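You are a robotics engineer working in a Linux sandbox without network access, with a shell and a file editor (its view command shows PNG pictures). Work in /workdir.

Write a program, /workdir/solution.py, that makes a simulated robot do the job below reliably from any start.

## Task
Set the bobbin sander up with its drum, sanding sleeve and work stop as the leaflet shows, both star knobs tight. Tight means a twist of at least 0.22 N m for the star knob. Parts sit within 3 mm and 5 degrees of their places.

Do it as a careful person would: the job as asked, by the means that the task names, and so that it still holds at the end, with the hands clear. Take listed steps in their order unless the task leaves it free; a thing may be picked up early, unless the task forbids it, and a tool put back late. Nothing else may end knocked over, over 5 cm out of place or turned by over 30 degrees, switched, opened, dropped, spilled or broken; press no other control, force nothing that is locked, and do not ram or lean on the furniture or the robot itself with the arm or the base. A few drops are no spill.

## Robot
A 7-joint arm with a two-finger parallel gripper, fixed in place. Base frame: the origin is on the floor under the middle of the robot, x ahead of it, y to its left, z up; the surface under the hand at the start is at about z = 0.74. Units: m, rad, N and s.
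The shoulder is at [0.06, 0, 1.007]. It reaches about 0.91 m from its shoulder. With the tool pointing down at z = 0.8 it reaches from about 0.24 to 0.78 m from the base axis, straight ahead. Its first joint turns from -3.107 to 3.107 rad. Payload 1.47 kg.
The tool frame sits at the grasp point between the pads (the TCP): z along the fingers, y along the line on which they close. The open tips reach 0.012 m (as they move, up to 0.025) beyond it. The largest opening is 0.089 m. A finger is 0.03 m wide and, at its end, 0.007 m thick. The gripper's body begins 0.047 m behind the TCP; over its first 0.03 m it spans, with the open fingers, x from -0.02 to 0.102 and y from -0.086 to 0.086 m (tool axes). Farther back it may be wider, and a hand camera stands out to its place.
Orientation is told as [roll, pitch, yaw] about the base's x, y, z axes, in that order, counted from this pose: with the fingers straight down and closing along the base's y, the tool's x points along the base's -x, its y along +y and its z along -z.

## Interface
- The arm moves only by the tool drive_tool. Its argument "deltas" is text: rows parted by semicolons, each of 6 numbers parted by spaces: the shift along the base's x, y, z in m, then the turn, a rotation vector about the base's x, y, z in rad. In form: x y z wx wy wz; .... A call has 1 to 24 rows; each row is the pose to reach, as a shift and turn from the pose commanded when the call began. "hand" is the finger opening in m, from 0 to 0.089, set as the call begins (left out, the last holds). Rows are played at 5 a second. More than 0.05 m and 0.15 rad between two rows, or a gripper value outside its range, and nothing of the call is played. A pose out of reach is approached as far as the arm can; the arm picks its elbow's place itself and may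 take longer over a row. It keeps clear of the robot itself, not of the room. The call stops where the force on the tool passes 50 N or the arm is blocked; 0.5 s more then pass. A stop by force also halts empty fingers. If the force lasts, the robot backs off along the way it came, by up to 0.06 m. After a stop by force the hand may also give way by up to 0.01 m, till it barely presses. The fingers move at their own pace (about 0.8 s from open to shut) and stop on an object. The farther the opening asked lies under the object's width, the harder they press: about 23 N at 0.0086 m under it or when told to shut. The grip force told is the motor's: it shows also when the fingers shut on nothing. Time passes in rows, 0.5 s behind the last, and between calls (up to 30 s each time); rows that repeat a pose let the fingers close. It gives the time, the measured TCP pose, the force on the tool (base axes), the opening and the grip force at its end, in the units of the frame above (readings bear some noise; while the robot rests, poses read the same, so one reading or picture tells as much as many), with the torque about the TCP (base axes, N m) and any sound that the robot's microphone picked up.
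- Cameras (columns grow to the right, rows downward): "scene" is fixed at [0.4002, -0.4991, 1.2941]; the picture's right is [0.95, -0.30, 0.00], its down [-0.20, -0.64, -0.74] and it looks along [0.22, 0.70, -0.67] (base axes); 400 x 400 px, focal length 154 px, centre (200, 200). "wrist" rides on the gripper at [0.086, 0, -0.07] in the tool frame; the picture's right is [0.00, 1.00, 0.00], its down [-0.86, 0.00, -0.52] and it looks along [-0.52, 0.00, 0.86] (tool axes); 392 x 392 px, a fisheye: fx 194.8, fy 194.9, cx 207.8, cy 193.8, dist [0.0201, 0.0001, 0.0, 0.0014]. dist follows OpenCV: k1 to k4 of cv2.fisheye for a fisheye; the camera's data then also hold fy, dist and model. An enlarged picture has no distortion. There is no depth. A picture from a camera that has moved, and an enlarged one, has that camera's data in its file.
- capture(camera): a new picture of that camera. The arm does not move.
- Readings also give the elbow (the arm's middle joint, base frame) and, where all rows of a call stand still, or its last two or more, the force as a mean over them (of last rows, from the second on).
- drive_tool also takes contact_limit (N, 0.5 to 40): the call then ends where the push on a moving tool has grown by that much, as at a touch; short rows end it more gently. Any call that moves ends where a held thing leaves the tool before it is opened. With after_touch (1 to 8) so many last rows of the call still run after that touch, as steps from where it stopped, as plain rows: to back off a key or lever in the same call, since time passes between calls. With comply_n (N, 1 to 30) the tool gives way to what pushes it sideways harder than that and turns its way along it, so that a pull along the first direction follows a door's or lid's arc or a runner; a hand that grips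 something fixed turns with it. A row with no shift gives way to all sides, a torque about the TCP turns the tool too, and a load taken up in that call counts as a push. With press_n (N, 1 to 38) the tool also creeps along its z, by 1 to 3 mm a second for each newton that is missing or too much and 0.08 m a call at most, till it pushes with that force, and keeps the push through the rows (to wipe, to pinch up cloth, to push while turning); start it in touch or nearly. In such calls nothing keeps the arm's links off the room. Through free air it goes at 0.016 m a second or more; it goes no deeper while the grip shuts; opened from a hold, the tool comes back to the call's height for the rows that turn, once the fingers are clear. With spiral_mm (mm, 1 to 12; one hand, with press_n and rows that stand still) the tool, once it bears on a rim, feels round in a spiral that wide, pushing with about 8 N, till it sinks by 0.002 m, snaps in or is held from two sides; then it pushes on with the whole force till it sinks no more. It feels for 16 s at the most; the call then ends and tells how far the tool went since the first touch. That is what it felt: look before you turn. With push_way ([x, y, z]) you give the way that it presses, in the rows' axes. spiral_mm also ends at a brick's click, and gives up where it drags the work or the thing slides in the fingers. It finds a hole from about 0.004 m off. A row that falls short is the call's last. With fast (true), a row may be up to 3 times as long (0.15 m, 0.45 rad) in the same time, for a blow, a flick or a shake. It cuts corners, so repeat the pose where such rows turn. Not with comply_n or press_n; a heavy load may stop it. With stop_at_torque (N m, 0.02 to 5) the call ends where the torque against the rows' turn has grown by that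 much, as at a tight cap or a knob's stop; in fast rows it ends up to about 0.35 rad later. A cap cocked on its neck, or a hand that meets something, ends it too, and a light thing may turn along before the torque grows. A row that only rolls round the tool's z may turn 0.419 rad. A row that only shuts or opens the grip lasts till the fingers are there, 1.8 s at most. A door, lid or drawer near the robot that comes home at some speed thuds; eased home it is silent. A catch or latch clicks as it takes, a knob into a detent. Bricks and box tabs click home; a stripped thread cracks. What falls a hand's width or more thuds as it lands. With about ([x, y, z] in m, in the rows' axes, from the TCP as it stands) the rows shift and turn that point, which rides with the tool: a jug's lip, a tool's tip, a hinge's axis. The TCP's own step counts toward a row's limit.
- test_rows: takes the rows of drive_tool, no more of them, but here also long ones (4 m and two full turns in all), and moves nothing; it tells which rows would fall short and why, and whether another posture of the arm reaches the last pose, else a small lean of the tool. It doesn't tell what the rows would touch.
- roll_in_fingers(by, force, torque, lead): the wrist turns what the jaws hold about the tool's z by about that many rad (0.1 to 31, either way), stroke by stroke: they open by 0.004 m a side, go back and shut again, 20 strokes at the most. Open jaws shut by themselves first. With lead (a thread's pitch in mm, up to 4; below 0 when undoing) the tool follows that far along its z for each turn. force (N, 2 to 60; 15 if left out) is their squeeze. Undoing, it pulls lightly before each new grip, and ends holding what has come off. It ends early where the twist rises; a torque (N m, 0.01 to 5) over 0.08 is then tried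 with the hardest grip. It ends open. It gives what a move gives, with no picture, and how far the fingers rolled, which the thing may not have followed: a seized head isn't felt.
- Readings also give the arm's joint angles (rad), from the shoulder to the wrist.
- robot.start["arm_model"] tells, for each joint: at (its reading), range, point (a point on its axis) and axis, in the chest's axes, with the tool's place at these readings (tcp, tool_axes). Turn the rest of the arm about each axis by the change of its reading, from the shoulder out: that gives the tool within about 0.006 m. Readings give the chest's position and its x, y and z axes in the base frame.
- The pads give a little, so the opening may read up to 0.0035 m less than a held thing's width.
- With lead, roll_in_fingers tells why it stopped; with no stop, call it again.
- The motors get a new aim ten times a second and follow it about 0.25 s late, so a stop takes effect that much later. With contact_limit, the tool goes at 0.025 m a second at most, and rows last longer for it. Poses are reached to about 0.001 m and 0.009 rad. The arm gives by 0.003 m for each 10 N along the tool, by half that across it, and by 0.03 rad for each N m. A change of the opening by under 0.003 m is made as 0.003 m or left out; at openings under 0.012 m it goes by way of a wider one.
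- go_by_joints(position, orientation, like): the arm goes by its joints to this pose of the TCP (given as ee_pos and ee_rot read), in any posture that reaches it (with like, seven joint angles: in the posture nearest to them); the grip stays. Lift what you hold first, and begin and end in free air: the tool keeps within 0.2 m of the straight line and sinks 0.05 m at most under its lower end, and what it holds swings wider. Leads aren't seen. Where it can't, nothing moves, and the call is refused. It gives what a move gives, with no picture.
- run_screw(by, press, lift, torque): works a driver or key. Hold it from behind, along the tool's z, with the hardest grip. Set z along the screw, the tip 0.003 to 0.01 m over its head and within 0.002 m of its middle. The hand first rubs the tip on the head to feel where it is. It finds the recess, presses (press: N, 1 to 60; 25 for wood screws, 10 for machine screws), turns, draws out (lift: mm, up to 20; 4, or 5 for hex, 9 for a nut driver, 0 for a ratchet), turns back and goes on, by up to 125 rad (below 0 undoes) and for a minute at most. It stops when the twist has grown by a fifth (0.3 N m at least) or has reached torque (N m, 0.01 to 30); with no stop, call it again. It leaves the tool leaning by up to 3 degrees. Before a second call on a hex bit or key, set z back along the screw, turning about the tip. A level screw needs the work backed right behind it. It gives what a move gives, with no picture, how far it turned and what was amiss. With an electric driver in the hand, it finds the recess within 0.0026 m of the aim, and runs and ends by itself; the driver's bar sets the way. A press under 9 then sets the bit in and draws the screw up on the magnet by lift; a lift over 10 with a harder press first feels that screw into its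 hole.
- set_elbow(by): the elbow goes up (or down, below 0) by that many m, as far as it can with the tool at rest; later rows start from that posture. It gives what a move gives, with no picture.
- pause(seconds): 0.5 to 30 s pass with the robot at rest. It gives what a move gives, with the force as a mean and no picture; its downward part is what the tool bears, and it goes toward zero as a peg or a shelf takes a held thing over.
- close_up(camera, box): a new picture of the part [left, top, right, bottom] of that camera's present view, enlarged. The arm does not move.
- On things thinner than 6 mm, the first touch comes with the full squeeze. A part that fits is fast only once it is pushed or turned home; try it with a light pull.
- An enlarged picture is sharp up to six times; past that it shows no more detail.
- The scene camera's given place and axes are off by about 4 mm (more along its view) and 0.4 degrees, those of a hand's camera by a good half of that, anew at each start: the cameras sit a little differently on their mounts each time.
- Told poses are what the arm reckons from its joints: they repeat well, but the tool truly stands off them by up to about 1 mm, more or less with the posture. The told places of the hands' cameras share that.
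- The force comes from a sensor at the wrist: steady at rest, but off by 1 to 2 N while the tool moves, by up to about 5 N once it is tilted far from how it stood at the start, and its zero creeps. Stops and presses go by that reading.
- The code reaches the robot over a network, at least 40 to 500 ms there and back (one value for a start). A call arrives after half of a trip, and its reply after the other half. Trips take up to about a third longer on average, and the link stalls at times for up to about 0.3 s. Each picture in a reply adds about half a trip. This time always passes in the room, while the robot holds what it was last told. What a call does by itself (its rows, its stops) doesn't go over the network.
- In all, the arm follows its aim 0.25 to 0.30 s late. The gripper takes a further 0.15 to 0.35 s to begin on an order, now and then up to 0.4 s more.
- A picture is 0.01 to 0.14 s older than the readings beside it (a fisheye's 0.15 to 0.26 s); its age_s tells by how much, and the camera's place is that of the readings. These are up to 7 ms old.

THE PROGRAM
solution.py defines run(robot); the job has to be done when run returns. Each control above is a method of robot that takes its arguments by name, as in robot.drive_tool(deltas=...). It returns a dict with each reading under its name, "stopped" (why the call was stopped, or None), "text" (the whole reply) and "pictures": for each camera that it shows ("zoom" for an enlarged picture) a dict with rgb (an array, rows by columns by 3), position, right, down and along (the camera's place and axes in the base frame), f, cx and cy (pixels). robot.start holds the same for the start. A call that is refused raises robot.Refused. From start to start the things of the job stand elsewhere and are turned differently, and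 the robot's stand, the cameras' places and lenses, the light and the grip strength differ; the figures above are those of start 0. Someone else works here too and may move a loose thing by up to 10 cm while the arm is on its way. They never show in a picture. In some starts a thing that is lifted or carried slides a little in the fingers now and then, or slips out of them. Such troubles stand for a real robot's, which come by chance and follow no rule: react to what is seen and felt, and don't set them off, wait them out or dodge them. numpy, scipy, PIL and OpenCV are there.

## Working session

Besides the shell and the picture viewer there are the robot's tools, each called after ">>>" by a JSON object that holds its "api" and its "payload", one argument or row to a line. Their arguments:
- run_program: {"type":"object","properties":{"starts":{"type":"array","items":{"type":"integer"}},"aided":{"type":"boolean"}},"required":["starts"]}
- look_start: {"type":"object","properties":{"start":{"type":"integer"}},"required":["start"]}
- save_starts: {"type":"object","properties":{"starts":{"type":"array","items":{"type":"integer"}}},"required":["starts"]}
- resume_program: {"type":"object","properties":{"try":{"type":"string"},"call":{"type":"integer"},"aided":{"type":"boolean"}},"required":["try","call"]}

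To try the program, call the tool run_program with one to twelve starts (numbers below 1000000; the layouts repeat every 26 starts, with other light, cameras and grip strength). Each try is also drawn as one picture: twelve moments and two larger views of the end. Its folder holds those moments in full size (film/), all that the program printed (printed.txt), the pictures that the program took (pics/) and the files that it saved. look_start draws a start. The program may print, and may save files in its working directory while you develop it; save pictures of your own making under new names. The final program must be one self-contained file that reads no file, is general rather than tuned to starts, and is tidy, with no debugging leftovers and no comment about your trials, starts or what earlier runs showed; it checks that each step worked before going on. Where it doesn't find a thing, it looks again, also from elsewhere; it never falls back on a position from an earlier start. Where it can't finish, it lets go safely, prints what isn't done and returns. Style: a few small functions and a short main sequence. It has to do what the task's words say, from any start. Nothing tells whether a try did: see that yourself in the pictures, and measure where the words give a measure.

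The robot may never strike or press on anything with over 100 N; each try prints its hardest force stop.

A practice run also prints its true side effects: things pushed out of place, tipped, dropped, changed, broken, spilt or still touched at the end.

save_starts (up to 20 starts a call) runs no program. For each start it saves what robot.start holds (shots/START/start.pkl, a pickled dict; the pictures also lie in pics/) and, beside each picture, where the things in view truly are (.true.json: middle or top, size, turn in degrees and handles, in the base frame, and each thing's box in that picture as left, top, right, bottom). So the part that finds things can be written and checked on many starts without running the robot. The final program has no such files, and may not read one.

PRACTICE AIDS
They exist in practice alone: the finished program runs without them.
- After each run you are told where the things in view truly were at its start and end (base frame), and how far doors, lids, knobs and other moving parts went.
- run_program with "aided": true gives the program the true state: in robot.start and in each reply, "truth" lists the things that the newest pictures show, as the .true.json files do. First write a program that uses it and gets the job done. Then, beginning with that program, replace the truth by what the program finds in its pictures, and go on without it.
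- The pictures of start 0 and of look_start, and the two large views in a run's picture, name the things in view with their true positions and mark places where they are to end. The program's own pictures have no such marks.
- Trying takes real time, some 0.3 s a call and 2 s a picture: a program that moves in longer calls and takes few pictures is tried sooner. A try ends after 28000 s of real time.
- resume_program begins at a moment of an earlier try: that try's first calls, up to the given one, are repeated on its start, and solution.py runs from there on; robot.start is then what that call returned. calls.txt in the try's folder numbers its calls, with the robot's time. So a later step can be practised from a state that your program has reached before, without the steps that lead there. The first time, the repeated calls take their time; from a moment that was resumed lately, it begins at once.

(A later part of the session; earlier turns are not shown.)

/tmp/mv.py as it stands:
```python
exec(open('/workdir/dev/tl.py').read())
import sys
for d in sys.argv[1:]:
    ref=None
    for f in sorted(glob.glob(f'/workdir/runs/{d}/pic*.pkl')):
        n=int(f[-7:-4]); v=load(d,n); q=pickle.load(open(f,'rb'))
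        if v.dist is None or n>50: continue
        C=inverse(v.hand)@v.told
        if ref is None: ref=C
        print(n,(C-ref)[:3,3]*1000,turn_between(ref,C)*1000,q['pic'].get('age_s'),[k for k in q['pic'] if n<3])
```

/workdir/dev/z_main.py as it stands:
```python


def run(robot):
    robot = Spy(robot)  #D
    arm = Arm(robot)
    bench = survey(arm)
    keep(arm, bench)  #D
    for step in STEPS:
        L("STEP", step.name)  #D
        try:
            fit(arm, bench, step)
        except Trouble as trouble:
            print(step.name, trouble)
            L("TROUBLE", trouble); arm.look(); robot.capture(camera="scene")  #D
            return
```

>>> {"api": "run_program", "payload": {
  "starts": [0,1],
  "aided": true
}}

```text
start 0: the program ran to its end; ended at 803 s after 400 calls; force stops 0; side effects: none; picture: runs/009_start0/film.png
truly, at the start (base frame, m): drum washer middle [0.473, 0.403, 0.765], turned -76.0 degrees; throat ring middle [0.578, 0.384, 0.766], turned -76.0 degrees; rubber drum middle [0.727, -0.179, 0.785], turned 9.0 degrees; sanding sleeve middle [0.584, -0.315, 0.785], turned -165.0 degrees; drum washer middle [0.495, 0.317, 0.765], turned -76.0 degrees; work stop middle [0.4, -0.166, 0.751], turned -55.0 degrees; star knob middle [0.384, -0.321, 0.753], turned -101.0 degrees; star knob middle [0.514, -0.067, 0.753], turned 74.0 degrees
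truly, at the end (base frame, m): drum washer middle [0.555, 0.11, 0.849], turned -95.0 degrees; throat ring middle [0.555, 0.111, 0.762], turned -98.0 degrees; sanding sleeve middle [0.555, 0.111, 0.801], turned -104.0 degrees; work stop middle [0.556, 0.211, 0.777], turned -90.0 degrees; star knob middle [0.555, 0.11, 0.865], turned -57.0 degrees; star knob middle [0.517, 0.21, 0.801], turned 13.0 degrees; parts board middle [0.537, 0.373, 0.753], turned -76.0 degrees; leaflet middle [0.781, 0.144, 0.873], turned -94.0 degrees

start 1: the program ran to its end; ended at 286 s after 195 calls; force stops 0; side effects: none; picture: runs/009_start1/film.png
truly, at the start (base frame, m): drum washer middle [0.192, 0.592, 0.765], turned -35.0 degrees; throat ring middle [0.284, 0.647, 0.766], turned -35.0 degrees; rubber drum middle [0.709, 0.283, 0.785], turned -36.0 degrees; sanding sleeve middle [0.769, 0.203, 0.785], turned 159.0 degrees; drum washer middle [0.265, 0.542, 0.765], turned -35.0 degrees; work stop middle [0.766, 0.398, 0.751], turned -126.0 degrees; star knob middle [0.659, 0.096, 0.753], turned 6.0 degrees; star knob middle [0.634, 0.173, 0.753], turned 115.0 degrees; parts board middle [0.259, 0.612, 0.753], turned -35.0 degrees
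truly, at the end (base frame, m): drum washer middle [0.25, 0.578, 0.755], turned -34.0 degrees; throat ring middle [0.491, 0.435, 0.762], turned 2.0 degrees; rubber drum middle [0.491, 0.435, 0.801], turned 4.0 degrees; sanding sleeve middle [0.495, 0.442, 0.884], turned -167.0 degrees; drum washer middle [0.492, 0.435, 0.753], turned -101.0 degrees; work stop middle [0.766, 0.398, 0.751], turned -126.0 degrees; star knob middle [0.659, 0.096, 0.753], turned 6.0 degrees; star knob middle [0.634, 0.173, 0.753], turned 115.0 degrees; parts board middle [0.259, 0.612, 0.753], turned -35.0 degrees; leaflet middle [0.647, 0.719, 0.873], turned -47.0 degrees
upper washer the arm stopped on its way: stopped in row 6: the held thing left the tool; the commanded pose is now the measured one
```

```bash
cd /workdir; cat > dev/sm <<'E'
#!/bin/bash
# short summary of a run's log
sed 's/ J=\[[^]]*\]//; s/ mean force: \[[^]]*\]//; s/contact_limit/cl/' runs/$1/log.txt | grep -E "STEP|TROUBLE|held|line_up|left|check|stopped|strokes|lowered|NOTE|sound" | grep -v "roll_.*strokes: [0-9]*$" | sed 's/ F=.* w=/ w=/; s/ | true/ |/' | cut -c1-200
E
chmod +x dev/sm; dev/sm 009_start1 | grep -A40 'STEP rubber'; grep -E "roll_" runs/009_start0/log.txt | sed 's/ J=\[[^]]*\]//; s/ mean force: \[[^]]*\]//;s/{.*}//' | cut -c1-220 | sed -n '1,2p;13,19p;28,40p'; python3 /tmp/mv.py 009_start0 | head -12
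```

```text
STEP rubber drum
    held rubber drum @125 [0.4919 0.4337 0.9188] q=0.88 tilt=[ 0.7 -0.1] off=[-0.3 -0.1 -0.8] rot=[0.3 0.2 0. ] | [0.492, 0.435, 0.918] tilt 1 yaw 5.0 err=[-0.1 -1.3  0.8]
    line_up 0.74 0.013 [0.0401 0.0851 0.3441]
    held rubber drum @130 [0.4916 0.435  0.9201] q=0.83 tilt=[-0.3  0. ] off=[ 0.  -0.1 -0.3] rot=[ 0.1 -0.  -0. ] | [0.492, 0.436, 0.919] tilt 0 yaw 5.0 err=[-0.4 -1.   1.1]
    line_up 0.58 0.006 [0.2348 0.27   0.0133]
    held rubber drum @135 [0.4922 0.4345 0.9194] q=0.86 tilt=[ 0.2 -0. ] off=[-0.3 -0.2  0. ] rot=[-0.1  0.1 -0. ] | [0.492, 0.436, 0.919] tilt 0 yaw 5.0 err=[ 0.2 -1.5  0.4]
    line_up 0.34 0.004 [ 0.1258  0.0738 -0.2413]
    left 0.5 drop 0.0
    lowered rubber drum @138 [0.4918 0.4342 0.8012] q=0.00 tilt=[0.2 0.1] | [0.492, 0.435, 0.801] tilt 0 yaw 4.0 err=[-0.2 -0.8  0.2]
    check rubber drum @144 [0.4915 0.4343 0.8018] q=0.86 tilt=[-0.1 -0.1] off=[-0.3  0.2  0.7] rot=[-0.  -0.1  0. ] | [0.491, 0.435, 0.801] tilt 0 yaw 4.0 err=[ 0.5 -0.7  0.8]
STEP sanding sleeve
    held sanding sleeve @162 [0.4938 0.435  0.9208] q=0.59 tilt=[-0.4  0.2] off=[ 1.5 -0.3  1.3] rot=[-0.1  0.   0. ] | [0.494, 0.436, 0.919] tilt 1 yaw -170.0 err=[-0.2 -1.   1.8]
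    line_up 2.19 0.009 [-0.1235  0.0488 -0.0154]
    held sanding sleeve @166 [0.4914 0.4349 0.9197] q=0.63 tilt=[-0.  0.] off=[ 0.1 -0.   0. ] rot=[-0.1 -0.2 -0. ] | [0.491, 0.436, 0.917] tilt 1 yaw -170.0 err=[ 0.4 -1.1  2.7]
    line_up 0.34 0.007 [-0.041   0.4474  0.1914]
  #167 drive {'cl': 4, 'n': 12} t=247.3 p=[0.488, 0.4311, 0.9323] r=[-0.002, 0.347, -2.352] w=0.0507 g=20.2 stopped in row 4: CONTACT
  #168 drive {'cl': 4, 'n': 10} t=248.6 p=[0.4881, 0.4314, 0.9323] r=[-0.002, 0.349, -2.353] w=0.0507 g=20.6 stopped in row 2: CONTACT
    left 90.5 drop 0.0
    lowered sanding sleeve @170 [0.4922 0.4352 0.8915] q=0.00 tilt=[-0.2 -0. ] | [0.492, 0.436, 0.889] tilt 1 yaw -170.0 err=[ 0.2 -0.8  2.5]
    check sanding sleeve @176 [0.4921 0.434  0.7975] q=0.45 tilt=[-0.5 -0.2] off=[-0.4 -0.6 -3.4] rot=[-0.2 -0.5 -0. ] | [0.495, 0.442, 0.884] tilt 11 yaw -167.0 err=[ -2.9  -8.  -86.5]
STEP upper washer
  #191 drive {'n': 17} t=282.6 p=[0.292, 0.5577, 0.8397] r=[-0.002, 0.696, -1.934] w=0.0428 g=0.1 stopped in row 6: the held thing left the tool; the commanded pose is now the measured one
TROUBLE the arm stopped on its way: stopped in row 6: the held thing left the tool; the commanded pose is now the measured one
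  #257 roll_  t=325.7 p=[0.5546, 0.1109, 0.8949] r=[0.0, 0.002, 1.721] F=[-0.3, -0.1, -0.2] T=[0.02, -0.05, -0.01] w=0.0601 g=0.1 fingers rolled: 3.142 strokes: 2
  #260 roll_  t=341.4 p=[0.5549, 0.1108, 0.8939] r=[0.005, -0.003, 1.717] F=[0.1, -0.4, 0.0] T=[0.06, 0.02, -0.01] w=0.0595 g=0.0 fingers rolled: 3.142 strokes: 2
  #293 roll_  t=519.7 p=[0.5546, 0.1097, 0.8902] r=[0.0, 0.002, -2.024] F=[-0.3, -0.1, 0.4] T=[0.01, -0.05, 0.0] w=0.0536 g=0.1 fingers rolled: 0.349 strokes: 2 stopped: the twist at the wrist rose to the torque asked fo
  #363 roll_  t=620.1 p=[0.5167, 0.2102, 0.8306] r=[0.0, -0.003, 3.129] F=[-0.5, -0.2, 0.6] T=[0.03, -0.09, -0.01] w=0.0601 g=0.0 fingers rolled: 3.142 strokes: 2
  #366 roll_  t=635.7 p=[0.5166, 0.2102, 0.8307] r=[-0.002, 0.002, 3.129] F=[-0.5, -0.3, 0.2] T=[0.04, -0.09, -0.01] w=0.0601 g=0.0 fingers rolled: 3.142 strokes: 2
  #369 roll_  t=651.3 p=[0.5174, 0.2108, 0.8298] r=[-0.002, 0.002, 3.133] F=[-0.6, 0.1, 0.4] T=[-0.02, -0.1, 0.0] w=0.0601 g=0.0 fingers rolled: 3.142 strokes: 2
  #372 roll_  t=666.9 p=[0.5166, 0.2101, 0.8291] r=[-0.002, 0.002, 3.126] F=[-0.4, -0.3, 0.3] T=[0.04, -0.08, -0.01] w=0.0595 g=0.1 fingers rolled: 3.142 strokes: 2
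  #375 roll_  t=682.2 p=[0.5159, 0.2103, 0.8297] r=[0.0, 0.003, 3.124] F=[-0.6, -0.4, 0.6] T=[0.06, -0.1, -0.01] w=0.0589 g=0.3 fingers rolled: 3.142 strokes: 2
  #378 roll_  t=697.5 p=[0.5169, 0.2101, 0.8286] r=[-0.005, -0.004, 3.128] F=[-0.3, 0.0, 0.6] T=[-0.01, -0.06, -0.01] w=0.0589 g=0.1 fingers rolled: 3.142 strokes: 2
3 [0. 0. 0.] [0. 0. 0.] 0.229 []
7 [-0.09 -0.18 -0.23] [ 0.18  0.15 -0.86] 0.225 []
11 [ 0.21 -0.68  0.18] [ 0.84  0.62 -1.54] 0.219 []
15 [ 0.17 -0.73  0.08] [-0.56  1.09 -0.41] 0.214 []
19 [ 0.32 -0.31 -0.02] [ 0.84  1.26 -1.05] 0.213 []
23 [ 0.85 -0.37 -0.04] [-0.26 -0.32  0.07] 0.214 []
27 [ 0.6  -0.33 -0.12] [-0.79  0.12 -1.54] 0.22 []
31 [ 0.37 -0.3   0.06] [-0.06  0.42 -2.02] 0.214 []
35 [ 0.13 -0.25  0.02] [-1.42  1.17 -0.42] 0.219 []
39 [-0.08 -0.33 -0.08] [ 0.48  1.22 -2.01] 0.223 []
43 [-0.02 -0.48 -0.18] [-1.3   0.62 -0.14] 0.219 []
48 [ 0.02 -0.13 -0.49] [-0.59 -0.16 -0.5 ] 0.213 []
```

View /workdir/runs/009_start1/film.png

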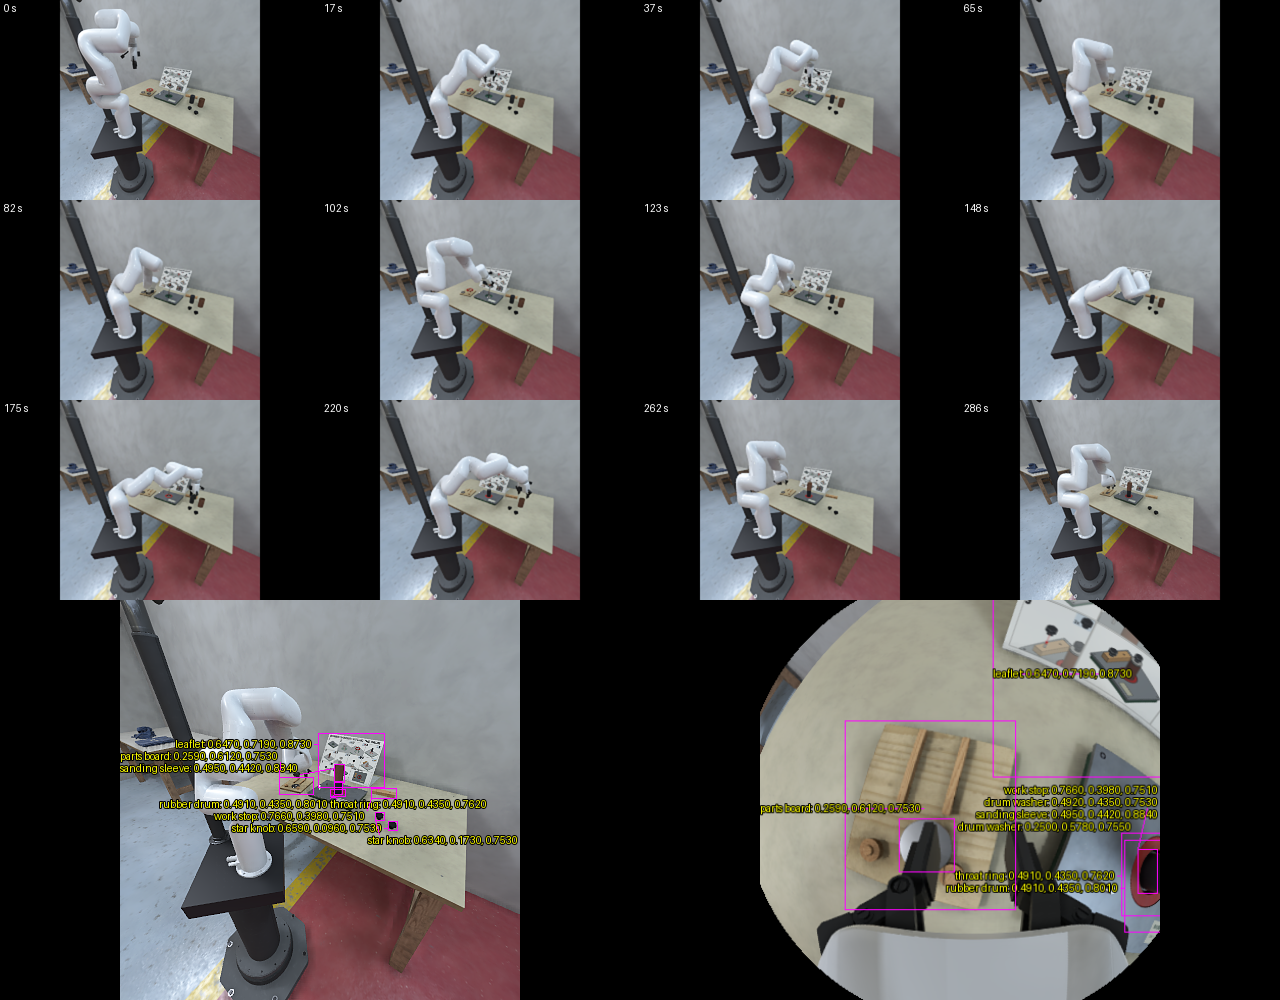

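```bash
cd /workdir && ls && ls dev runs && wc -l dev/*.py && cat dev/build.sh && cat dev/a_core.py
```

```text
__pycache__
dev
pics
runs
shots
solution.py
start0
dev:
a_core.py
b_sander.py
base0.py
build.sh
c_parts.py
d_bench.py
dbg.py
e_moves.py
ex1.py
ex2.py
ex3.py
ex4.py
f_take.py
g_fit.py
lg
meas1.py
show.py
sm
tl.py
tools.py
z_main.py

runs:
002_start1
003_start11
004_start11
005_start11
006_start0
006_start1
006_start10
006_start11
006_start2
006_start3
006_start4
006_start5
006_start6
006_start7
006_start8
006_start9
007_start0
008_start0
008_start1
009_start0
009_start1
  283 dev/a_core.py
  140 dev/b_sander.py
   56 dev/base0.py
  133 dev/c_parts.py
  192 dev/d_bench.py
   44 dev/dbg.py
   77 dev/e_moves.py
   26 dev/ex1.py
   27 dev/ex2.py
   29 dev/ex3.py
   72 dev/ex4.py
  187 dev/f_take.py
  142 dev/g_fit.py
   37 dev/meas1.py
    9 dev/show.py
   60 dev/tl.py
   12 dev/tools.py
   15 dev/z_main.py
 1541 total
#!/bin/bash
# build.sh [final] : joins the pieces into solution.py
cd /workdir/dev
if [ "$1" = final ]; then cat [a-y]_*.py z_main.py | grep -v '  #D$' > ../solution.py
else cat [a-y]_*.py dbg.py ${1:-z_main.py} > ../solution.py; fi
python3 -m pyflakes ../solution.py 2>/dev/null; python3 -m py_compile ../solution.py && wc -l ../solution.py
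"""Sets up the bobbin sander in the leaflet's order, guided by the wrist camera and the force sensor."""
from collections import namedtuple
from functools import lru_cache
from itertools import product

import cv2
import numpy as np
from scipy.optimize import least_squares
from scipy.spatial.transform import Rotation

TABLE_Z = 0.74
SHOULDER = np.array([0.06, 0.0, 1.007])
DOWN = np.diag([-1.0, 1.0, -1.0])
UP = np.array([0.0, 0.0, 1.0])
OPEN = 0.089


class Trouble(Exception):
    """A step did not work out."""


# ---------------------------------------------------------------- geometry

def frame(position=(0, 0, 0), turn=(0, 0, 0)):
    """A pose as a 4 x 4 matrix, from a position and a rotation vector or matrix."""
    pose = np.eye(4)
    pose[:3, :3] = turn if np.ndim(turn) == 2 else Rotation.from_rotvec(turn).as_matrix()
    pose[:3, 3] = position
    return pose


def apply(pose, points):
    return np.asarray(points, float) @ pose[:3, :3].T + pose[:3, 3]


def apply_all(poses, points):
    return np.einsum("kij,nj->kni", poses[:, :3, :3], points) + poses[:, None, :3, 3]


def inverse(pose):
    return np.linalg.inv(pose)


def shifted(pose, shift):
    return frame(shift) @ pose


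def raised(pose, height):
    return shifted(pose, height * UP)


def nudged(pose, change):
    """A pose shifted and turned about its own origin by six numbers in the room's axes."""
    return frame(pose[:3, 3] + change[:3], Rotation.from_rotvec(change[3:]).as_matrix() @ pose[:3, :3])


def turn_between(start, goal):
    return Rotation.from_matrix(goal[:3, :3] @ start[:3, :3].T).as_rotvec()


def distance(one, other):
    return np.linalg.norm(one[:3, 3] - other[:3, 3])


def wrap(angle):
    return (angle + np.pi) % (2 * np.pi) - np.pi


def bearing(point):
    return np.arctan2(point[1] - SHOULDER[1], point[0] - SHOULDER[0])


def hand_pose(position, facing, lean=0.0, roll=0.0):
    """The tool pointing down with its camera on the side `facing`; the fingers lean to that side."""
    return frame(position, Rotation.from_euler("xyz", [roll, lean, facing + np.pi]).as_matrix() @ DOWN)


def arm_terms(pose):
    """A hand's pose as the arm has it: radius, bearing, height, facing counted from the bearing, lean and roll."""
    roll, lean, yaw = Rotation.from_matrix(pose[:3, :3] @ DOWN).as_euler("xyz")
    angle = bearing(pose[:3, 3])
    return np.array([np.hypot(*(pose[:2, 3] - SHOULDER[:2])), angle, pose[2, 3], wrap(yaw + np.pi - angle), lean, roll])


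def arm_pose(radius, angle, height, facing=0.0, lean=0.0, roll=0.0):
    position = (SHOULDER[0] + radius * np.cos(angle), SHOULDER[1] + radius * np.sin(angle), height)
    return hand_pose(position, angle + facing, lean, roll)


def circle(radius, z=0.0, count=48):
    angles = np.linspace(0, 2 * np.pi, count, endpoint=False)
    return np.c_[radius * np.cos(angles), radius * np.sin(angles), np.full(count, z)]


def grid(*axes):
    return np.stack(np.meshgrid(*axes, indexing="ij"), -1).reshape(-1, len(axes))


# ---------------------------------------------------------------- the hand's shape, in tool axes

def tip_reach(width):
    """How far the pads reach beyond the TCP; they swing forward on their links as they close."""
    return np.sqrt(0.055 ** 2 - (width / 2 - 0.009) ** 2) - 0.03


def hand_boxes(width):
    """The fingers and the gripper's body as boxes, each given by two corners."""
    tip, half = tip_reach(width), width / 2
    finger = np.array([[[-0.016, half, tip - 0.041], [0.016, half + 0.007, tip]],
                       [[-0.009, half + 0.006, tip - 0.05], [0.009, half + 0.014, tip - 0.007]],
                       [[-0.014, half - 0.001, tip - 0.056], [0.014, half + 0.018, tip - 0.038]],
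                       [[-0.014, 0.6 * half + 0.002, -0.06], [0.014, half + 0.018, tip - 0.056]],
                       [[-0.007, half, -0.085], [0.007, 0.06 + 0.3 * width, tip - 0.055]]])
    body = [[[-0.025, -0.053, -0.08], [0.025, 0.053, -0.047]], [[-0.036, -0.053, -0.15], [0.036, 0.053, -0.08]]]
    return np.concatenate([finger, np.sort(finger * (1, -1, 1), axis=1), body])


@lru_cache(maxsize=64)
def hand_points(*widths):
    """Points on the hand at these openings, on its camera and on the wrist behind it."""
    extras = [[[-0.053, -0.03, -0.12], [-0.03, 0.03, -0.082]], [[0.075, -0.018, -0.092], [0.108, 0.018, -0.057]],
              [[0.03, -0.012, -0.12], [0.08, 0.012, -0.085]], [[-0.042, -0.042, -0.26], [0.042, 0.042, -0.15]]]
    boxes = np.unique(np.concatenate([hand_boxes(width) for width in widths] + [extras]), axis=0)
    points = []
    for low, high in boxes:
        spacing = 0.008 if high[2] > -0.1 else 0.02
        block = grid(*(np.linspace(a, b, int((b - a) / spacing) + 2) for a, b in zip(low, high)))
        points.append(block[np.any((block == low) | (block == high), axis=1)])
    return np.concatenate(points)


def wrist_of(pose):
    """Where the wrist joint lies: behind the flange and off the tool's axis, toward the shoulder."""
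    flange = apply(pose, (0, 0, -0.247))
    aside = np.cross(pose[:3, 2], np.cross(SHOULDER - flange, pose[:3, 2]))
    return flange + 0.076 * aside / np.linalg.norm(aside)


def reach_margin(pose):
    """By how much the wrist stays short of the arm's full stretch."""
    return 0.6488 - np.linalg.norm(wrist_of(pose) - SHOULDER)


def within_reach(pose):
    """The pose, drawn toward the shoulder if it is out of reach."""
    while reach_margin(pose) < 0.004:
        pose = shifted(pose, 0.003 * (SHOULDER - pose[:3, 3]) * (1, 1, 0))
    return pose


# ---------------------------------------------------------------- pictures

def lookup(image, pixels):
    """The values of an image at pixel positions of any shape; 0 outside it."""
    count = pixels.size // 2
    flat = np.zeros(((count // 4096 + 1) * 4096, 2), np.float32)
    flat[:count] = pixels.reshape(-1, 2) - 0.5
    values = cv2.remap(image, flat.reshape(-1, 4096, 2), None, cv2.INTER_LINEAR)
    return values.reshape(len(flat), -1)[:count].reshape(pixels.shape[:-1] + image.shape[2:])


class View:
    """A picture with its camera and the hand's place in it; `mount` corrects the camera's told place."""

    def __init__(self, picture, mount, hand, width):
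        self.rgb = picture["rgb"].astype(np.float32)
        axes = np.array([picture["right"], picture["down"], picture["along"]]).T
        self.told = frame(picture["position"], Rotation.from_matrix(axes).as_matrix())
        self.pose = self.told @ mount
        self.focal = np.array([picture["f"], picture.get("fy", picture["f"])])
        self.centre = np.array([picture["cx"], picture["cy"]])
        self.dist = picture["dist"] if picture.get("model") == "fisheye" else None
        self.hand, self.width = hand, width

    @property
    def eye(self):
        return self.pose[:3, 3]

    def project(self, points):
        local = (np.asarray(points, float) - self.eye) @ self.pose[:3, :3]
        if self.dist is None:
            return local[..., :2] / np.maximum(local[..., 2:], 1e-4) * self.focal + self.centre
        across = np.hypot(local[..., 0], local[..., 1]) + 1e-12
        angle = np.arctan2(across, local[..., 2])
        bent = angle * np.polyval([*self.dist[::-1], 1], angle ** 2)
        return local[..., :2] * (bent / across)[..., None] * self.focal + self.centre

    def sample(self, image, points):
        return lookup(image, self.project(points))

    def shows(self, points):
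        """Which points lie in the picture and clear of the hand's outline."""
        pixels = self.project(points)
        clear = np.all((pixels > 3) & (pixels < len(self.rgb) - 3), axis=-1)
        if self.dist is not None:
            clear &= np.linalg.norm(pixels - self.centre, axis=-1) < 1.05 * self.focal[0]
        eye = apply(inverse(self.hand), self.eye)
        rays = apply(inverse(self.hand), points) - eye + 1e-12
        for low, high in hand_boxes(self.width):
            near, far = (low - 0.001 - eye) / rays, (high + 0.001 - eye) / rays
            clear &= np.maximum(np.minimum(near, far).max(-1), 0) > np.maximum(near, far).min(-1)
        return clear


# ---------------------------------------------------------------- the arm

class Arm:
    """The robot's controls in terms of poses, with the newest readings."""

    def __init__(self, robot):
        self.robot = robot
        self.reading = robot.start
        self.mount = np.eye(4)

    @property
    def pose(self):
        turn = Rotation.from_euler("xyz", self.reading["ee_rot"]).as_matrix()
        return frame(self.reading["ee_pos"], turn @ DOWN)

    @property
    def position(self):
        return np.array(self.reading["ee_pos"])

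    @property
    def width(self):
        return self.reading["grip_width"]

    @property
    def force(self):
        return np.array(self.reading["wrist_force"])

    def call(self, control, **arguments):
        self.reading = getattr(self.robot, control)(**arguments)
        return self.reading["stopped"]

    def drive(self, rows, **options):
        text = "; ".join(" ".join(f"{value:.5f}" for value in row) for row in rows)
        return self.call("drive_tool", deltas=text, **options)

    def follow(self, poses, step=0.035, **options):
        """Goes through these poses in straight lines; tells why it stopped short, or None."""
        path, last = [], self.pose
        for pose in poses:
            way = np.r_[pose[:3, 3] - last[:3, 3], turn_between(last, pose)]
            count = int(max(np.linalg.norm(way[:3]) / step, np.linalg.norm(way[3:]) / 0.13)) + 1
            path += [nudged(last, way * (row + 1) / count) for row in range(count)]
            last = pose
        while path:
            here = self.pose
            rows = [np.r_[pose[:3, 3] - here[:3, 3], turn_between(here, pose)] for pose in path[:20]]
            stopped = self.drive(rows, **options)
            if stopped:
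                return stopped
            path = path[20:]

    def move(self, goal, **options):
        return self.follow([goal], **options)

    def set_fingers(self, width):
        self.drive([np.zeros(6)] * 6, hand=float(np.clip(width, 0, OPEN)))

    def rest(self):
        """Waits until the arm has come to rest."""
        for _ in range(6):
            before = self.pose
            self.call("pause", seconds=0.5)
            if distance(before, self.pose) < 0.00025 and np.linalg.norm(turn_between(before, self.pose)) < 0.0025:
                break

    def look(self):
        self.rest()
        picture = self.robot.capture(camera="wrist")["pictures"]["wrist"]
        self.wide = View(picture, self.mount, self.pose, self.width)
        return self.wide

    def zoom(self, points):
        """An enlarged picture of what the last look showed around these points."""
        pixels = self.wide.project(points)
        box = np.clip(np.r_[pixels.min(0) - 4, pixels.max(0) + 4], 0, len(self.wide.rgb))
        picture = self.robot.close_up(camera="wrist", box=[int(round(edge)) for edge in box])
        return View(picture["pictures"]["zoom"], self.mount, self.pose, self.width)
```

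```bash
cd /workdir && cat dev/b_sander.py dev/c_parts.py
```

```text
# ---------------------------------------------------------------- colours

def table_colour(view):
    """The usual colour of the table top in this view: the most common one within the arm's reach."""
    radius, angle = grid(np.arange(0.3, 0.75, 0.015), np.arange(-0.7, 1.4, 0.03)).T
    spots = np.c_[SHOULDER[0] + radius * np.cos(angle), radius * np.sin(angle), np.full(len(angle), TABLE_Z)]
    colours = view.sample(view.rgb, spots)
    colours = colours[colours.min(1) > 70]
    tint = np.log(colours[:, ::2] / colours[:, 1:2])
    votes = [np.sum(np.abs(tint - one).max(1) < 0.025) for one in tint[::8]]
    return np.median(colours[np.abs(tint - tint[::8][np.argmax(votes)]).max(1) < 0.035], axis=0)


def ramp(value, off, on):
    return np.clip((value - off) / (on - off), 0, 1)


def colour_map(view, table, colour):
    """How much each pixel looks like this colour, from 0 to 1, judged against the table's colour."""
    logs = np.log(cv2.GaussianBlur(view.rgb, (0, 0), 0.6) / table + 0.03).astype(np.float32)
    light, red, blue = np.exp(logs[..., 1]), logs[..., 0] - logs[..., 1], logs[..., 2] - logs[..., 1]
    if colour == "green":
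        return ramp(red, -0.18, -0.3)
    if colour == "plate":
        return ramp(blue - red, 0.1, 0.18) * ramp(light, 0.25, 0.35) * ramp(red, -0.3, -0.2)
    if colour == "red":
        return ramp(red, 0.4, 0.6) * ramp(blue, -0.14, -0.06)
    if colour == "brown":
        return ramp(red - blue, 0.14, 0.26) * ramp(light, 0.66, 0.52) * ramp(red, 0.7, 0.55)
    if colour == "wood":
        return ramp(red - blue, 0.14, 0.26) * ramp(light, 0.22, 0.36) * ramp(red, 0.36, 0.28)
    if colour == "black":
        return ramp(light - 0.8 * np.clip(blue, 0, 0.2), 0.56, 0.42) * ramp(np.abs(red + 0.03), 0.24, 0.16)
    if colour == "steel":
        return ramp(blue - red, -0.02, 0.05) * ramp(light, 0.2, 0.3) * ramp(red, -0.28, -0.18)
    if colour == "paper":
        return ramp(blue - red, 0.05, 0.11) * ramp(light, 0.7, 0.9)
    return ramp(np.abs(blue - red + 0.03), 0.14, 0.1) * ramp(light, 0.5, 0.65) * ramp(np.abs(red), 0.16, 0.1)


# ---------------------------------------------------------------- the sander
# Its frame lies on the spindle's axis in the top of the plate, x to the back and y toward the stud.

PLATE_HEIGHT = 0.026
PLATE_HALF = np.array([0.11, 0.145])
PLATE = grid(*(np.linspace(-half, half, 9) for half in PLATE_HALF), [0.0])
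SCREWS = grid([-0.098, 0.098], [-0.133, 0.133], [0.001])
HOLE_SPACING = 0.076
SPINDLE_TIP = np.array([0.0, 0.0, 0.101])
STUD_TIP = np.array([-HOLE_SPACING / 2, 0.1, 0.037])
PIN_TIP = np.array([HOLE_SPACING / 2, 0.1, 0.016])


def spot_sander(view, table):
    """The rough pose of the sander from its green well and grey plate; None if it is not in view."""
    green, plate = colour_map(view, table, "green"), colour_map(view, table, "plate")
    spots = grid(np.arange(-0.1, 0.9, 0.004), np.arange(-0.6, 0.8, 0.004), [TABLE_Z + PLATE_HEIGHT])
    well = np.r_[circle(0.02, count=8), circle(0.04, count=16)]
    score = (view.sample(green, spots[:, None] + well).mean(1)
             * view.sample(plate, spots[:, None] + circle(0.055, count=16)).mean(1))
    if score.max() < 0.3:
        return None
    centre = spots[score > 0.9 * score.max()].mean(0)
    rim = np.r_[grid([-1, 1], np.linspace(-1, 1, 15), [0]), grid(np.linspace(-1, 1, 11), [-1, 1], [0])]

    def match(pose):
        inner, outer = (view.sample(plate, apply(pose, rim * np.r_[PLATE_HALF + gap, 0])).mean()
                        for gap in (-0.005, 0.008))
        return inner - outer

    return max((frame(centre, (bearing(centre) + yaw) * UP) for yaw in np.arange(-1.57, 1.57, 0.015)), key=match)


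def find_screws(view, sander, reach=0.006):
    """The corner screws that the view shows near their expected places, as (screw, ray in camera axes)."""
    cell = 0.0004
    steps = np.arange(-17, 18) * cell
    disc = ramp(np.hypot(*np.meshgrid(steps, steps)), 0.0036, 0.0048).astype(np.float32)
    half = 17 + int(reach / cell)
    steps = np.arange(-half, half + 1) * cell
    found = []
    for screw in SCREWS:
        patch = view.sample(view.rgb, apply(sander, screw + grid(steps, steps, [0.0]))).mean(1)
        score = cv2.matchTemplate(patch.reshape(len(steps), -1), disc, cv2.TM_CCOEFF_NORMED)
        i, j = np.unravel_index(score.argmax(), score.shape)
        if score[i, j] > 0.72 and 0 < min(i, j) and max(i, j) < len(score) - 1:
            peak = np.array([i + summit(*score[i - 1:i + 2, j]), j + summit(*score[i, j - 1:j + 2])])
            spot = apply(sander, screw + np.r_[(peak - len(score) // 2) * cell, 0])
            found.append((screw, apply(inverse(view.pose), spot)))
    return found


def summit(before, peak, after):
    """Where a parabola through three equally spaced values peaks, counted from the middle one."""
    return 0.5 * (before - after) / np.minimum(before - 2 * peak + after, -1e-9)


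def screw_misses(camera, sander, screws):
    """By how many millimetres the camera's rays pass the screws."""
    misses = []
    for screw, ray in screws:
        local = apply(inverse(camera) @ sander, screw)
        misses.extend(1000 * np.cross(local, ray / np.linalg.norm(ray)))
    return misses


def calibrate(views, sander):
    """Fits the camera's mount and the sander's pose to the screws in several views."""
    mount, rough = np.eye(4), sander
    for reach in (0.012, 0.004):
        for view in views:
            view.pose = view.told @ mount
        sightings = [(view, find_screws(view, sander, reach)) for view in views]
        if sum(len(screws) >= 2 for _, screws in sightings) < 3:
            raise Trouble("the sander's screws are not seen")

        def unpack(x):
            return frame(x[:3], x[3:6]), nudged(rough, np.r_[x[6:9], 0, 0, x[9]])

        def misses(x):
            seen = [screw_misses(view.told @ unpack(x)[0], unpack(x)[1], screws) for view, screws in sightings]
            return np.r_[np.concatenate(seen) / 0.2, x[:3] / 0.003, x[3:6] / 0.008, x[8] / 0.001]

        fit = least_squares(misses, np.zeros(10), x_scale=0.001, loss="soft_l1")
        mount, sander = unpack(fit.x)
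    return mount, sander


def sander_in(view, sander):
    """The sander's pose as one view has it, which takes out the arm's own errors in this posture."""
    screws = find_screws(view, sander, 0.005)

    def misses(x):
        return np.r_[np.array(screw_misses(view.pose, nudged(sander, np.r_[x[:3], 0, 0, x[3]]), screws)) / 0.2,
                     x / (0.001, 0.001, 0.0005, 0.004)]

    x = least_squares(misses, np.zeros(4), x_scale=0.001, loss="soft_l1").x
    return nudged(sander, np.r_[x[:3], 0, 0, x[3]])


# ---------------------------------------------------------------- the parts
# A part's frame lies at its middle, with z up as it is fitted.

class Part:
    """A part's look: convex `pieces` give its outline, and `rims` are the edges within its two end faces.
    It looks the same after a turn by `period` (0 if it is round); `tilts` are the ways it can lie."""

    def __init__(self, name, count, colour, pieces, rims, period=0, tilts=(0,)):
        self.name, self.count, self.colour, self.pieces, self.rims = name, count, colour, pieces, rims
        self.period, self.tilts = period, tilts
        self.points = np.concatenate(pieces)
        self.half = np.abs(self.points).max(0)


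def turned(radius, half, chamfer):
    """The edges of a chamfered cylinder."""
    return np.concatenate([circle(radius - inset, side * (half - chamfer + inset), 72)
                           for inset in (0, chamfer) for side in (-1, 1)])


def both_faces(radius, half, shift=(0, 0, 0)):
    return [circle(radius, side * half) + shift for side in (-1, 1)]


def star(scale, z):
    """The six-lobed outline of a knob's head."""
    points = circle(1.0, 0.0, 72)
    radius = 0.0188 + 0.0016 * np.cos(6 * np.arctan2(points[:, 1], points[:, 0]))
    return points * (scale * radius)[:, None] + z * UP


def oblong(half_x, half_y, z):
    corners = np.array([[-1, -1], [1, -1], [1, 1], [-1, 1]]) * (half_x, half_y)
    return np.c_[corners, np.full(4, z)]


WASHER = Part("washer", 2, "steel", [turned(0.0265, 0.003, 0.0)], both_faces(0.0075, 0.003))
RING = Part("throat ring", 1, "red", [turned(0.046, 0.004, 0.0006)], both_faces(0.029, 0.004))
DRUM = Part("rubber drum", 1, "black", [turned(0.024, 0.045, 0.0015)], both_faces(0.007, 0.0438), 0, (0, np.pi / 2))
SLEEVE = Part("sanding sleeve", 1, "brown", [turned(0.027, 0.0448, 0.0)], both_faces(0.025, 0.0448), 0, (0, np.pi / 2))
KNOB = Part("star knob", 2, "black",
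            [np.r_[star(0.91, 0.0135), star(1, 0.011), star(1, 0.002), star(0.88, -0.001)],
             np.r_[circle(0.0105, -0.0135), circle(0.0105, -0.001)]], [], np.pi / 3)
STOP = Part("work stop", 1, "wood", [np.r_[oblong(0.07, 0.019, -0.011), oblong(0.07, 0.019, 0.011)]],
            both_faces(0.0045, 0.011, (HOLE_SPACING / 2, 0, 0)) + both_faces(0.0045, 0.011, (-HOLE_SPACING / 2, 0, 0)),
            np.pi)


# ---------------------------------------------------------------- fitting a part to a picture

def along_polygon(view, pose, corners, spacing):
    """Points about `spacing` pixels apart on a closed polygon, and its outward normals in the picture."""
    closed = np.r_[corners, corners[:1]]
    run = np.r_[0, np.cumsum(np.linalg.norm(np.diff(view.project(apply(pose, closed)), axis=0), axis=1))]
    marks = np.linspace(0, run[-1], int(np.clip(run[-1] / spacing, 8, 160)), endpoint=False)
    points, ahead = (np.stack([np.interp(at, run, axis) for axis in closed.T], 1) for at in (marks, marks + 0.2))
    way = view.project(apply(pose, ahead)) - view.project(apply(pose, points))
    return points, np.c_[way[:, 1], -way[:, 0]] / (np.linalg.norm(way, axis=1, keepdims=True) + 1e-12)


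def contour(view, part, pose):
    """The edges that a part in this pose would show: points in its frame, and normals in the picture."""
    spacing = 2 if view.dist is not None else 4
    flat = [view.project(apply(pose, piece)).astype(np.float32) for piece in part.pieces]
    orders = [cv2.convexHull(pixels, returnPoints=False)[:, 0] for pixels in flat]
    curves = []
    for index, piece in enumerate(part.pieces):
        points, normals = along_polygon(view, pose, piece[orders[index]], spacing)
        keep = np.ones(len(points), bool)
        for other in set(range(len(flat))) - {index}:
            keep &= [cv2.pointPolygonTest(flat[other][orders[other]], tuple(pixel), True) < -1
                     for pixel in view.project(apply(pose, points))]
        curves.append((points[keep], normals[keep]))
    eye = apply(inverse(pose), view.eye)
    curves += [along_polygon(view, pose, rim, spacing) for rim in part.rims if eye[2] / rim[0, 2] > 1.5]
    points, normals = (np.concatenate(column) for column in zip(*curves))
    keep = view.shows(apply(pose, points))
    return points[keep], normals[keep]


def edge_strength(image, pixels, normals, stride):
    """The colour change across each point, relative to the brightness there."""
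    outer, inner = (lookup(image, pixels + side * stride * normals) for side in (1, -1))
    return np.linalg.norm(outer - inner, axis=-1) / (np.linalg.norm(outer + inner, axis=-1) / 2 + 60)


def nearest_edges(image, pixels, normals, reach):
    """How far along each normal the clearest nearby edge lies, in pixels, and how clear it is from 0 to 1."""
    offsets = np.arange(-reach - 0.5, reach + 0.6, 0.5)
    line = pixels[:, None] + normals[:, None] * offsets[:, None]
    slope = np.linalg.norm(lookup(image, line + normals[:, None]) - lookup(image, line - normals[:, None]), axis=-1)
    peaks = (slope[:, 1:-1] >= slope[:, :-2]) & (slope[:, 1:-1] > slope[:, 2:])
    merit = np.sqrt(slope[:, 1:-1]) * peaks * np.exp(-0.5 * (offsets[1:-1] / reach) ** 2)
    best, row = merit.argmax(1) + 1, np.arange(len(pixels))
    offset = offsets[best] + 0.5 * np.clip(summit(*(slope[row, best + k] for k in (-1, 0, 1))), -1, 1)
    clear = ramp(edge_strength(image, pixels + normals * offset[:, None], normals, 1.5), 0.03, 0.12)
    return offset, clear * peaks.any(1)


def best_match(view, part, poses):
    """Of several nearby poses, the one whose contour lies best on the picture's edges."""
    points, normals = contour(view, part, poses[len(poses) // 2])
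    if len(points) < 10:
        return poses[len(poses) // 2]
    stride = 1.2 if view.dist is not None else 2.5
    image = cv2.GaussianBlur(view.rgb, (0, 0), 0.6 * stride)
    pixels = view.project(apply_all(poses, points))
    return poses[np.tanh(edge_strength(image, pixels, normals, stride) / 0.2).mean(1).argmax()]


def refine(view, part, pose, doubt, anchor=None):
    """Fits a pose to the picture's edges. `doubt` tells how far it may be from `anchor`: three shifts and three
    turns in the room's axes. Gives the pose and the share of its contour that lies on edges."""
    anchor = pose if anchor is None else anchor
    image = cv2.GaussianBlur(view.rgb, (0, 0), 0.8)
    for reach in (3, 2, 2, 1.5) if view.dist is not None else (8, 6, 4, 3, 2):
        points, normals = contour(view, part, pose)
        if len(points) < 10:
            return pose, 0.0
        pixels = view.project(apply(pose, points))
        offset, clear = nearest_edges(image, pixels, normals, reach)
        slopes = np.stack([np.sum((view.project(apply(nudged(pose, 1e-5 * axis), points)) - pixels) * normals, 1)
                           for axis in np.eye(6)], 1) / 1e-5
        strayed = np.r_[pose[:3, 3] - anchor[:3, 3], turn_between(anchor, pose)]
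        change = np.zeros(6)
        for _ in range(4):
            weight = 0.3 * clear / (1 + ((offset - slopes @ change) / (0.3 * reach)) ** 2)
            change = np.linalg.solve(slopes.T @ (slopes * weight[:, None]) + np.diag(np.power(doubt, -2.0)),
                                     slopes.T @ (weight * offset) - strayed / np.square(doubt))
        pose = nudged(pose, change)
    return pose, float(np.mean(clear * (np.abs(offset - slopes @ change) < 0.6 * reach)))
```

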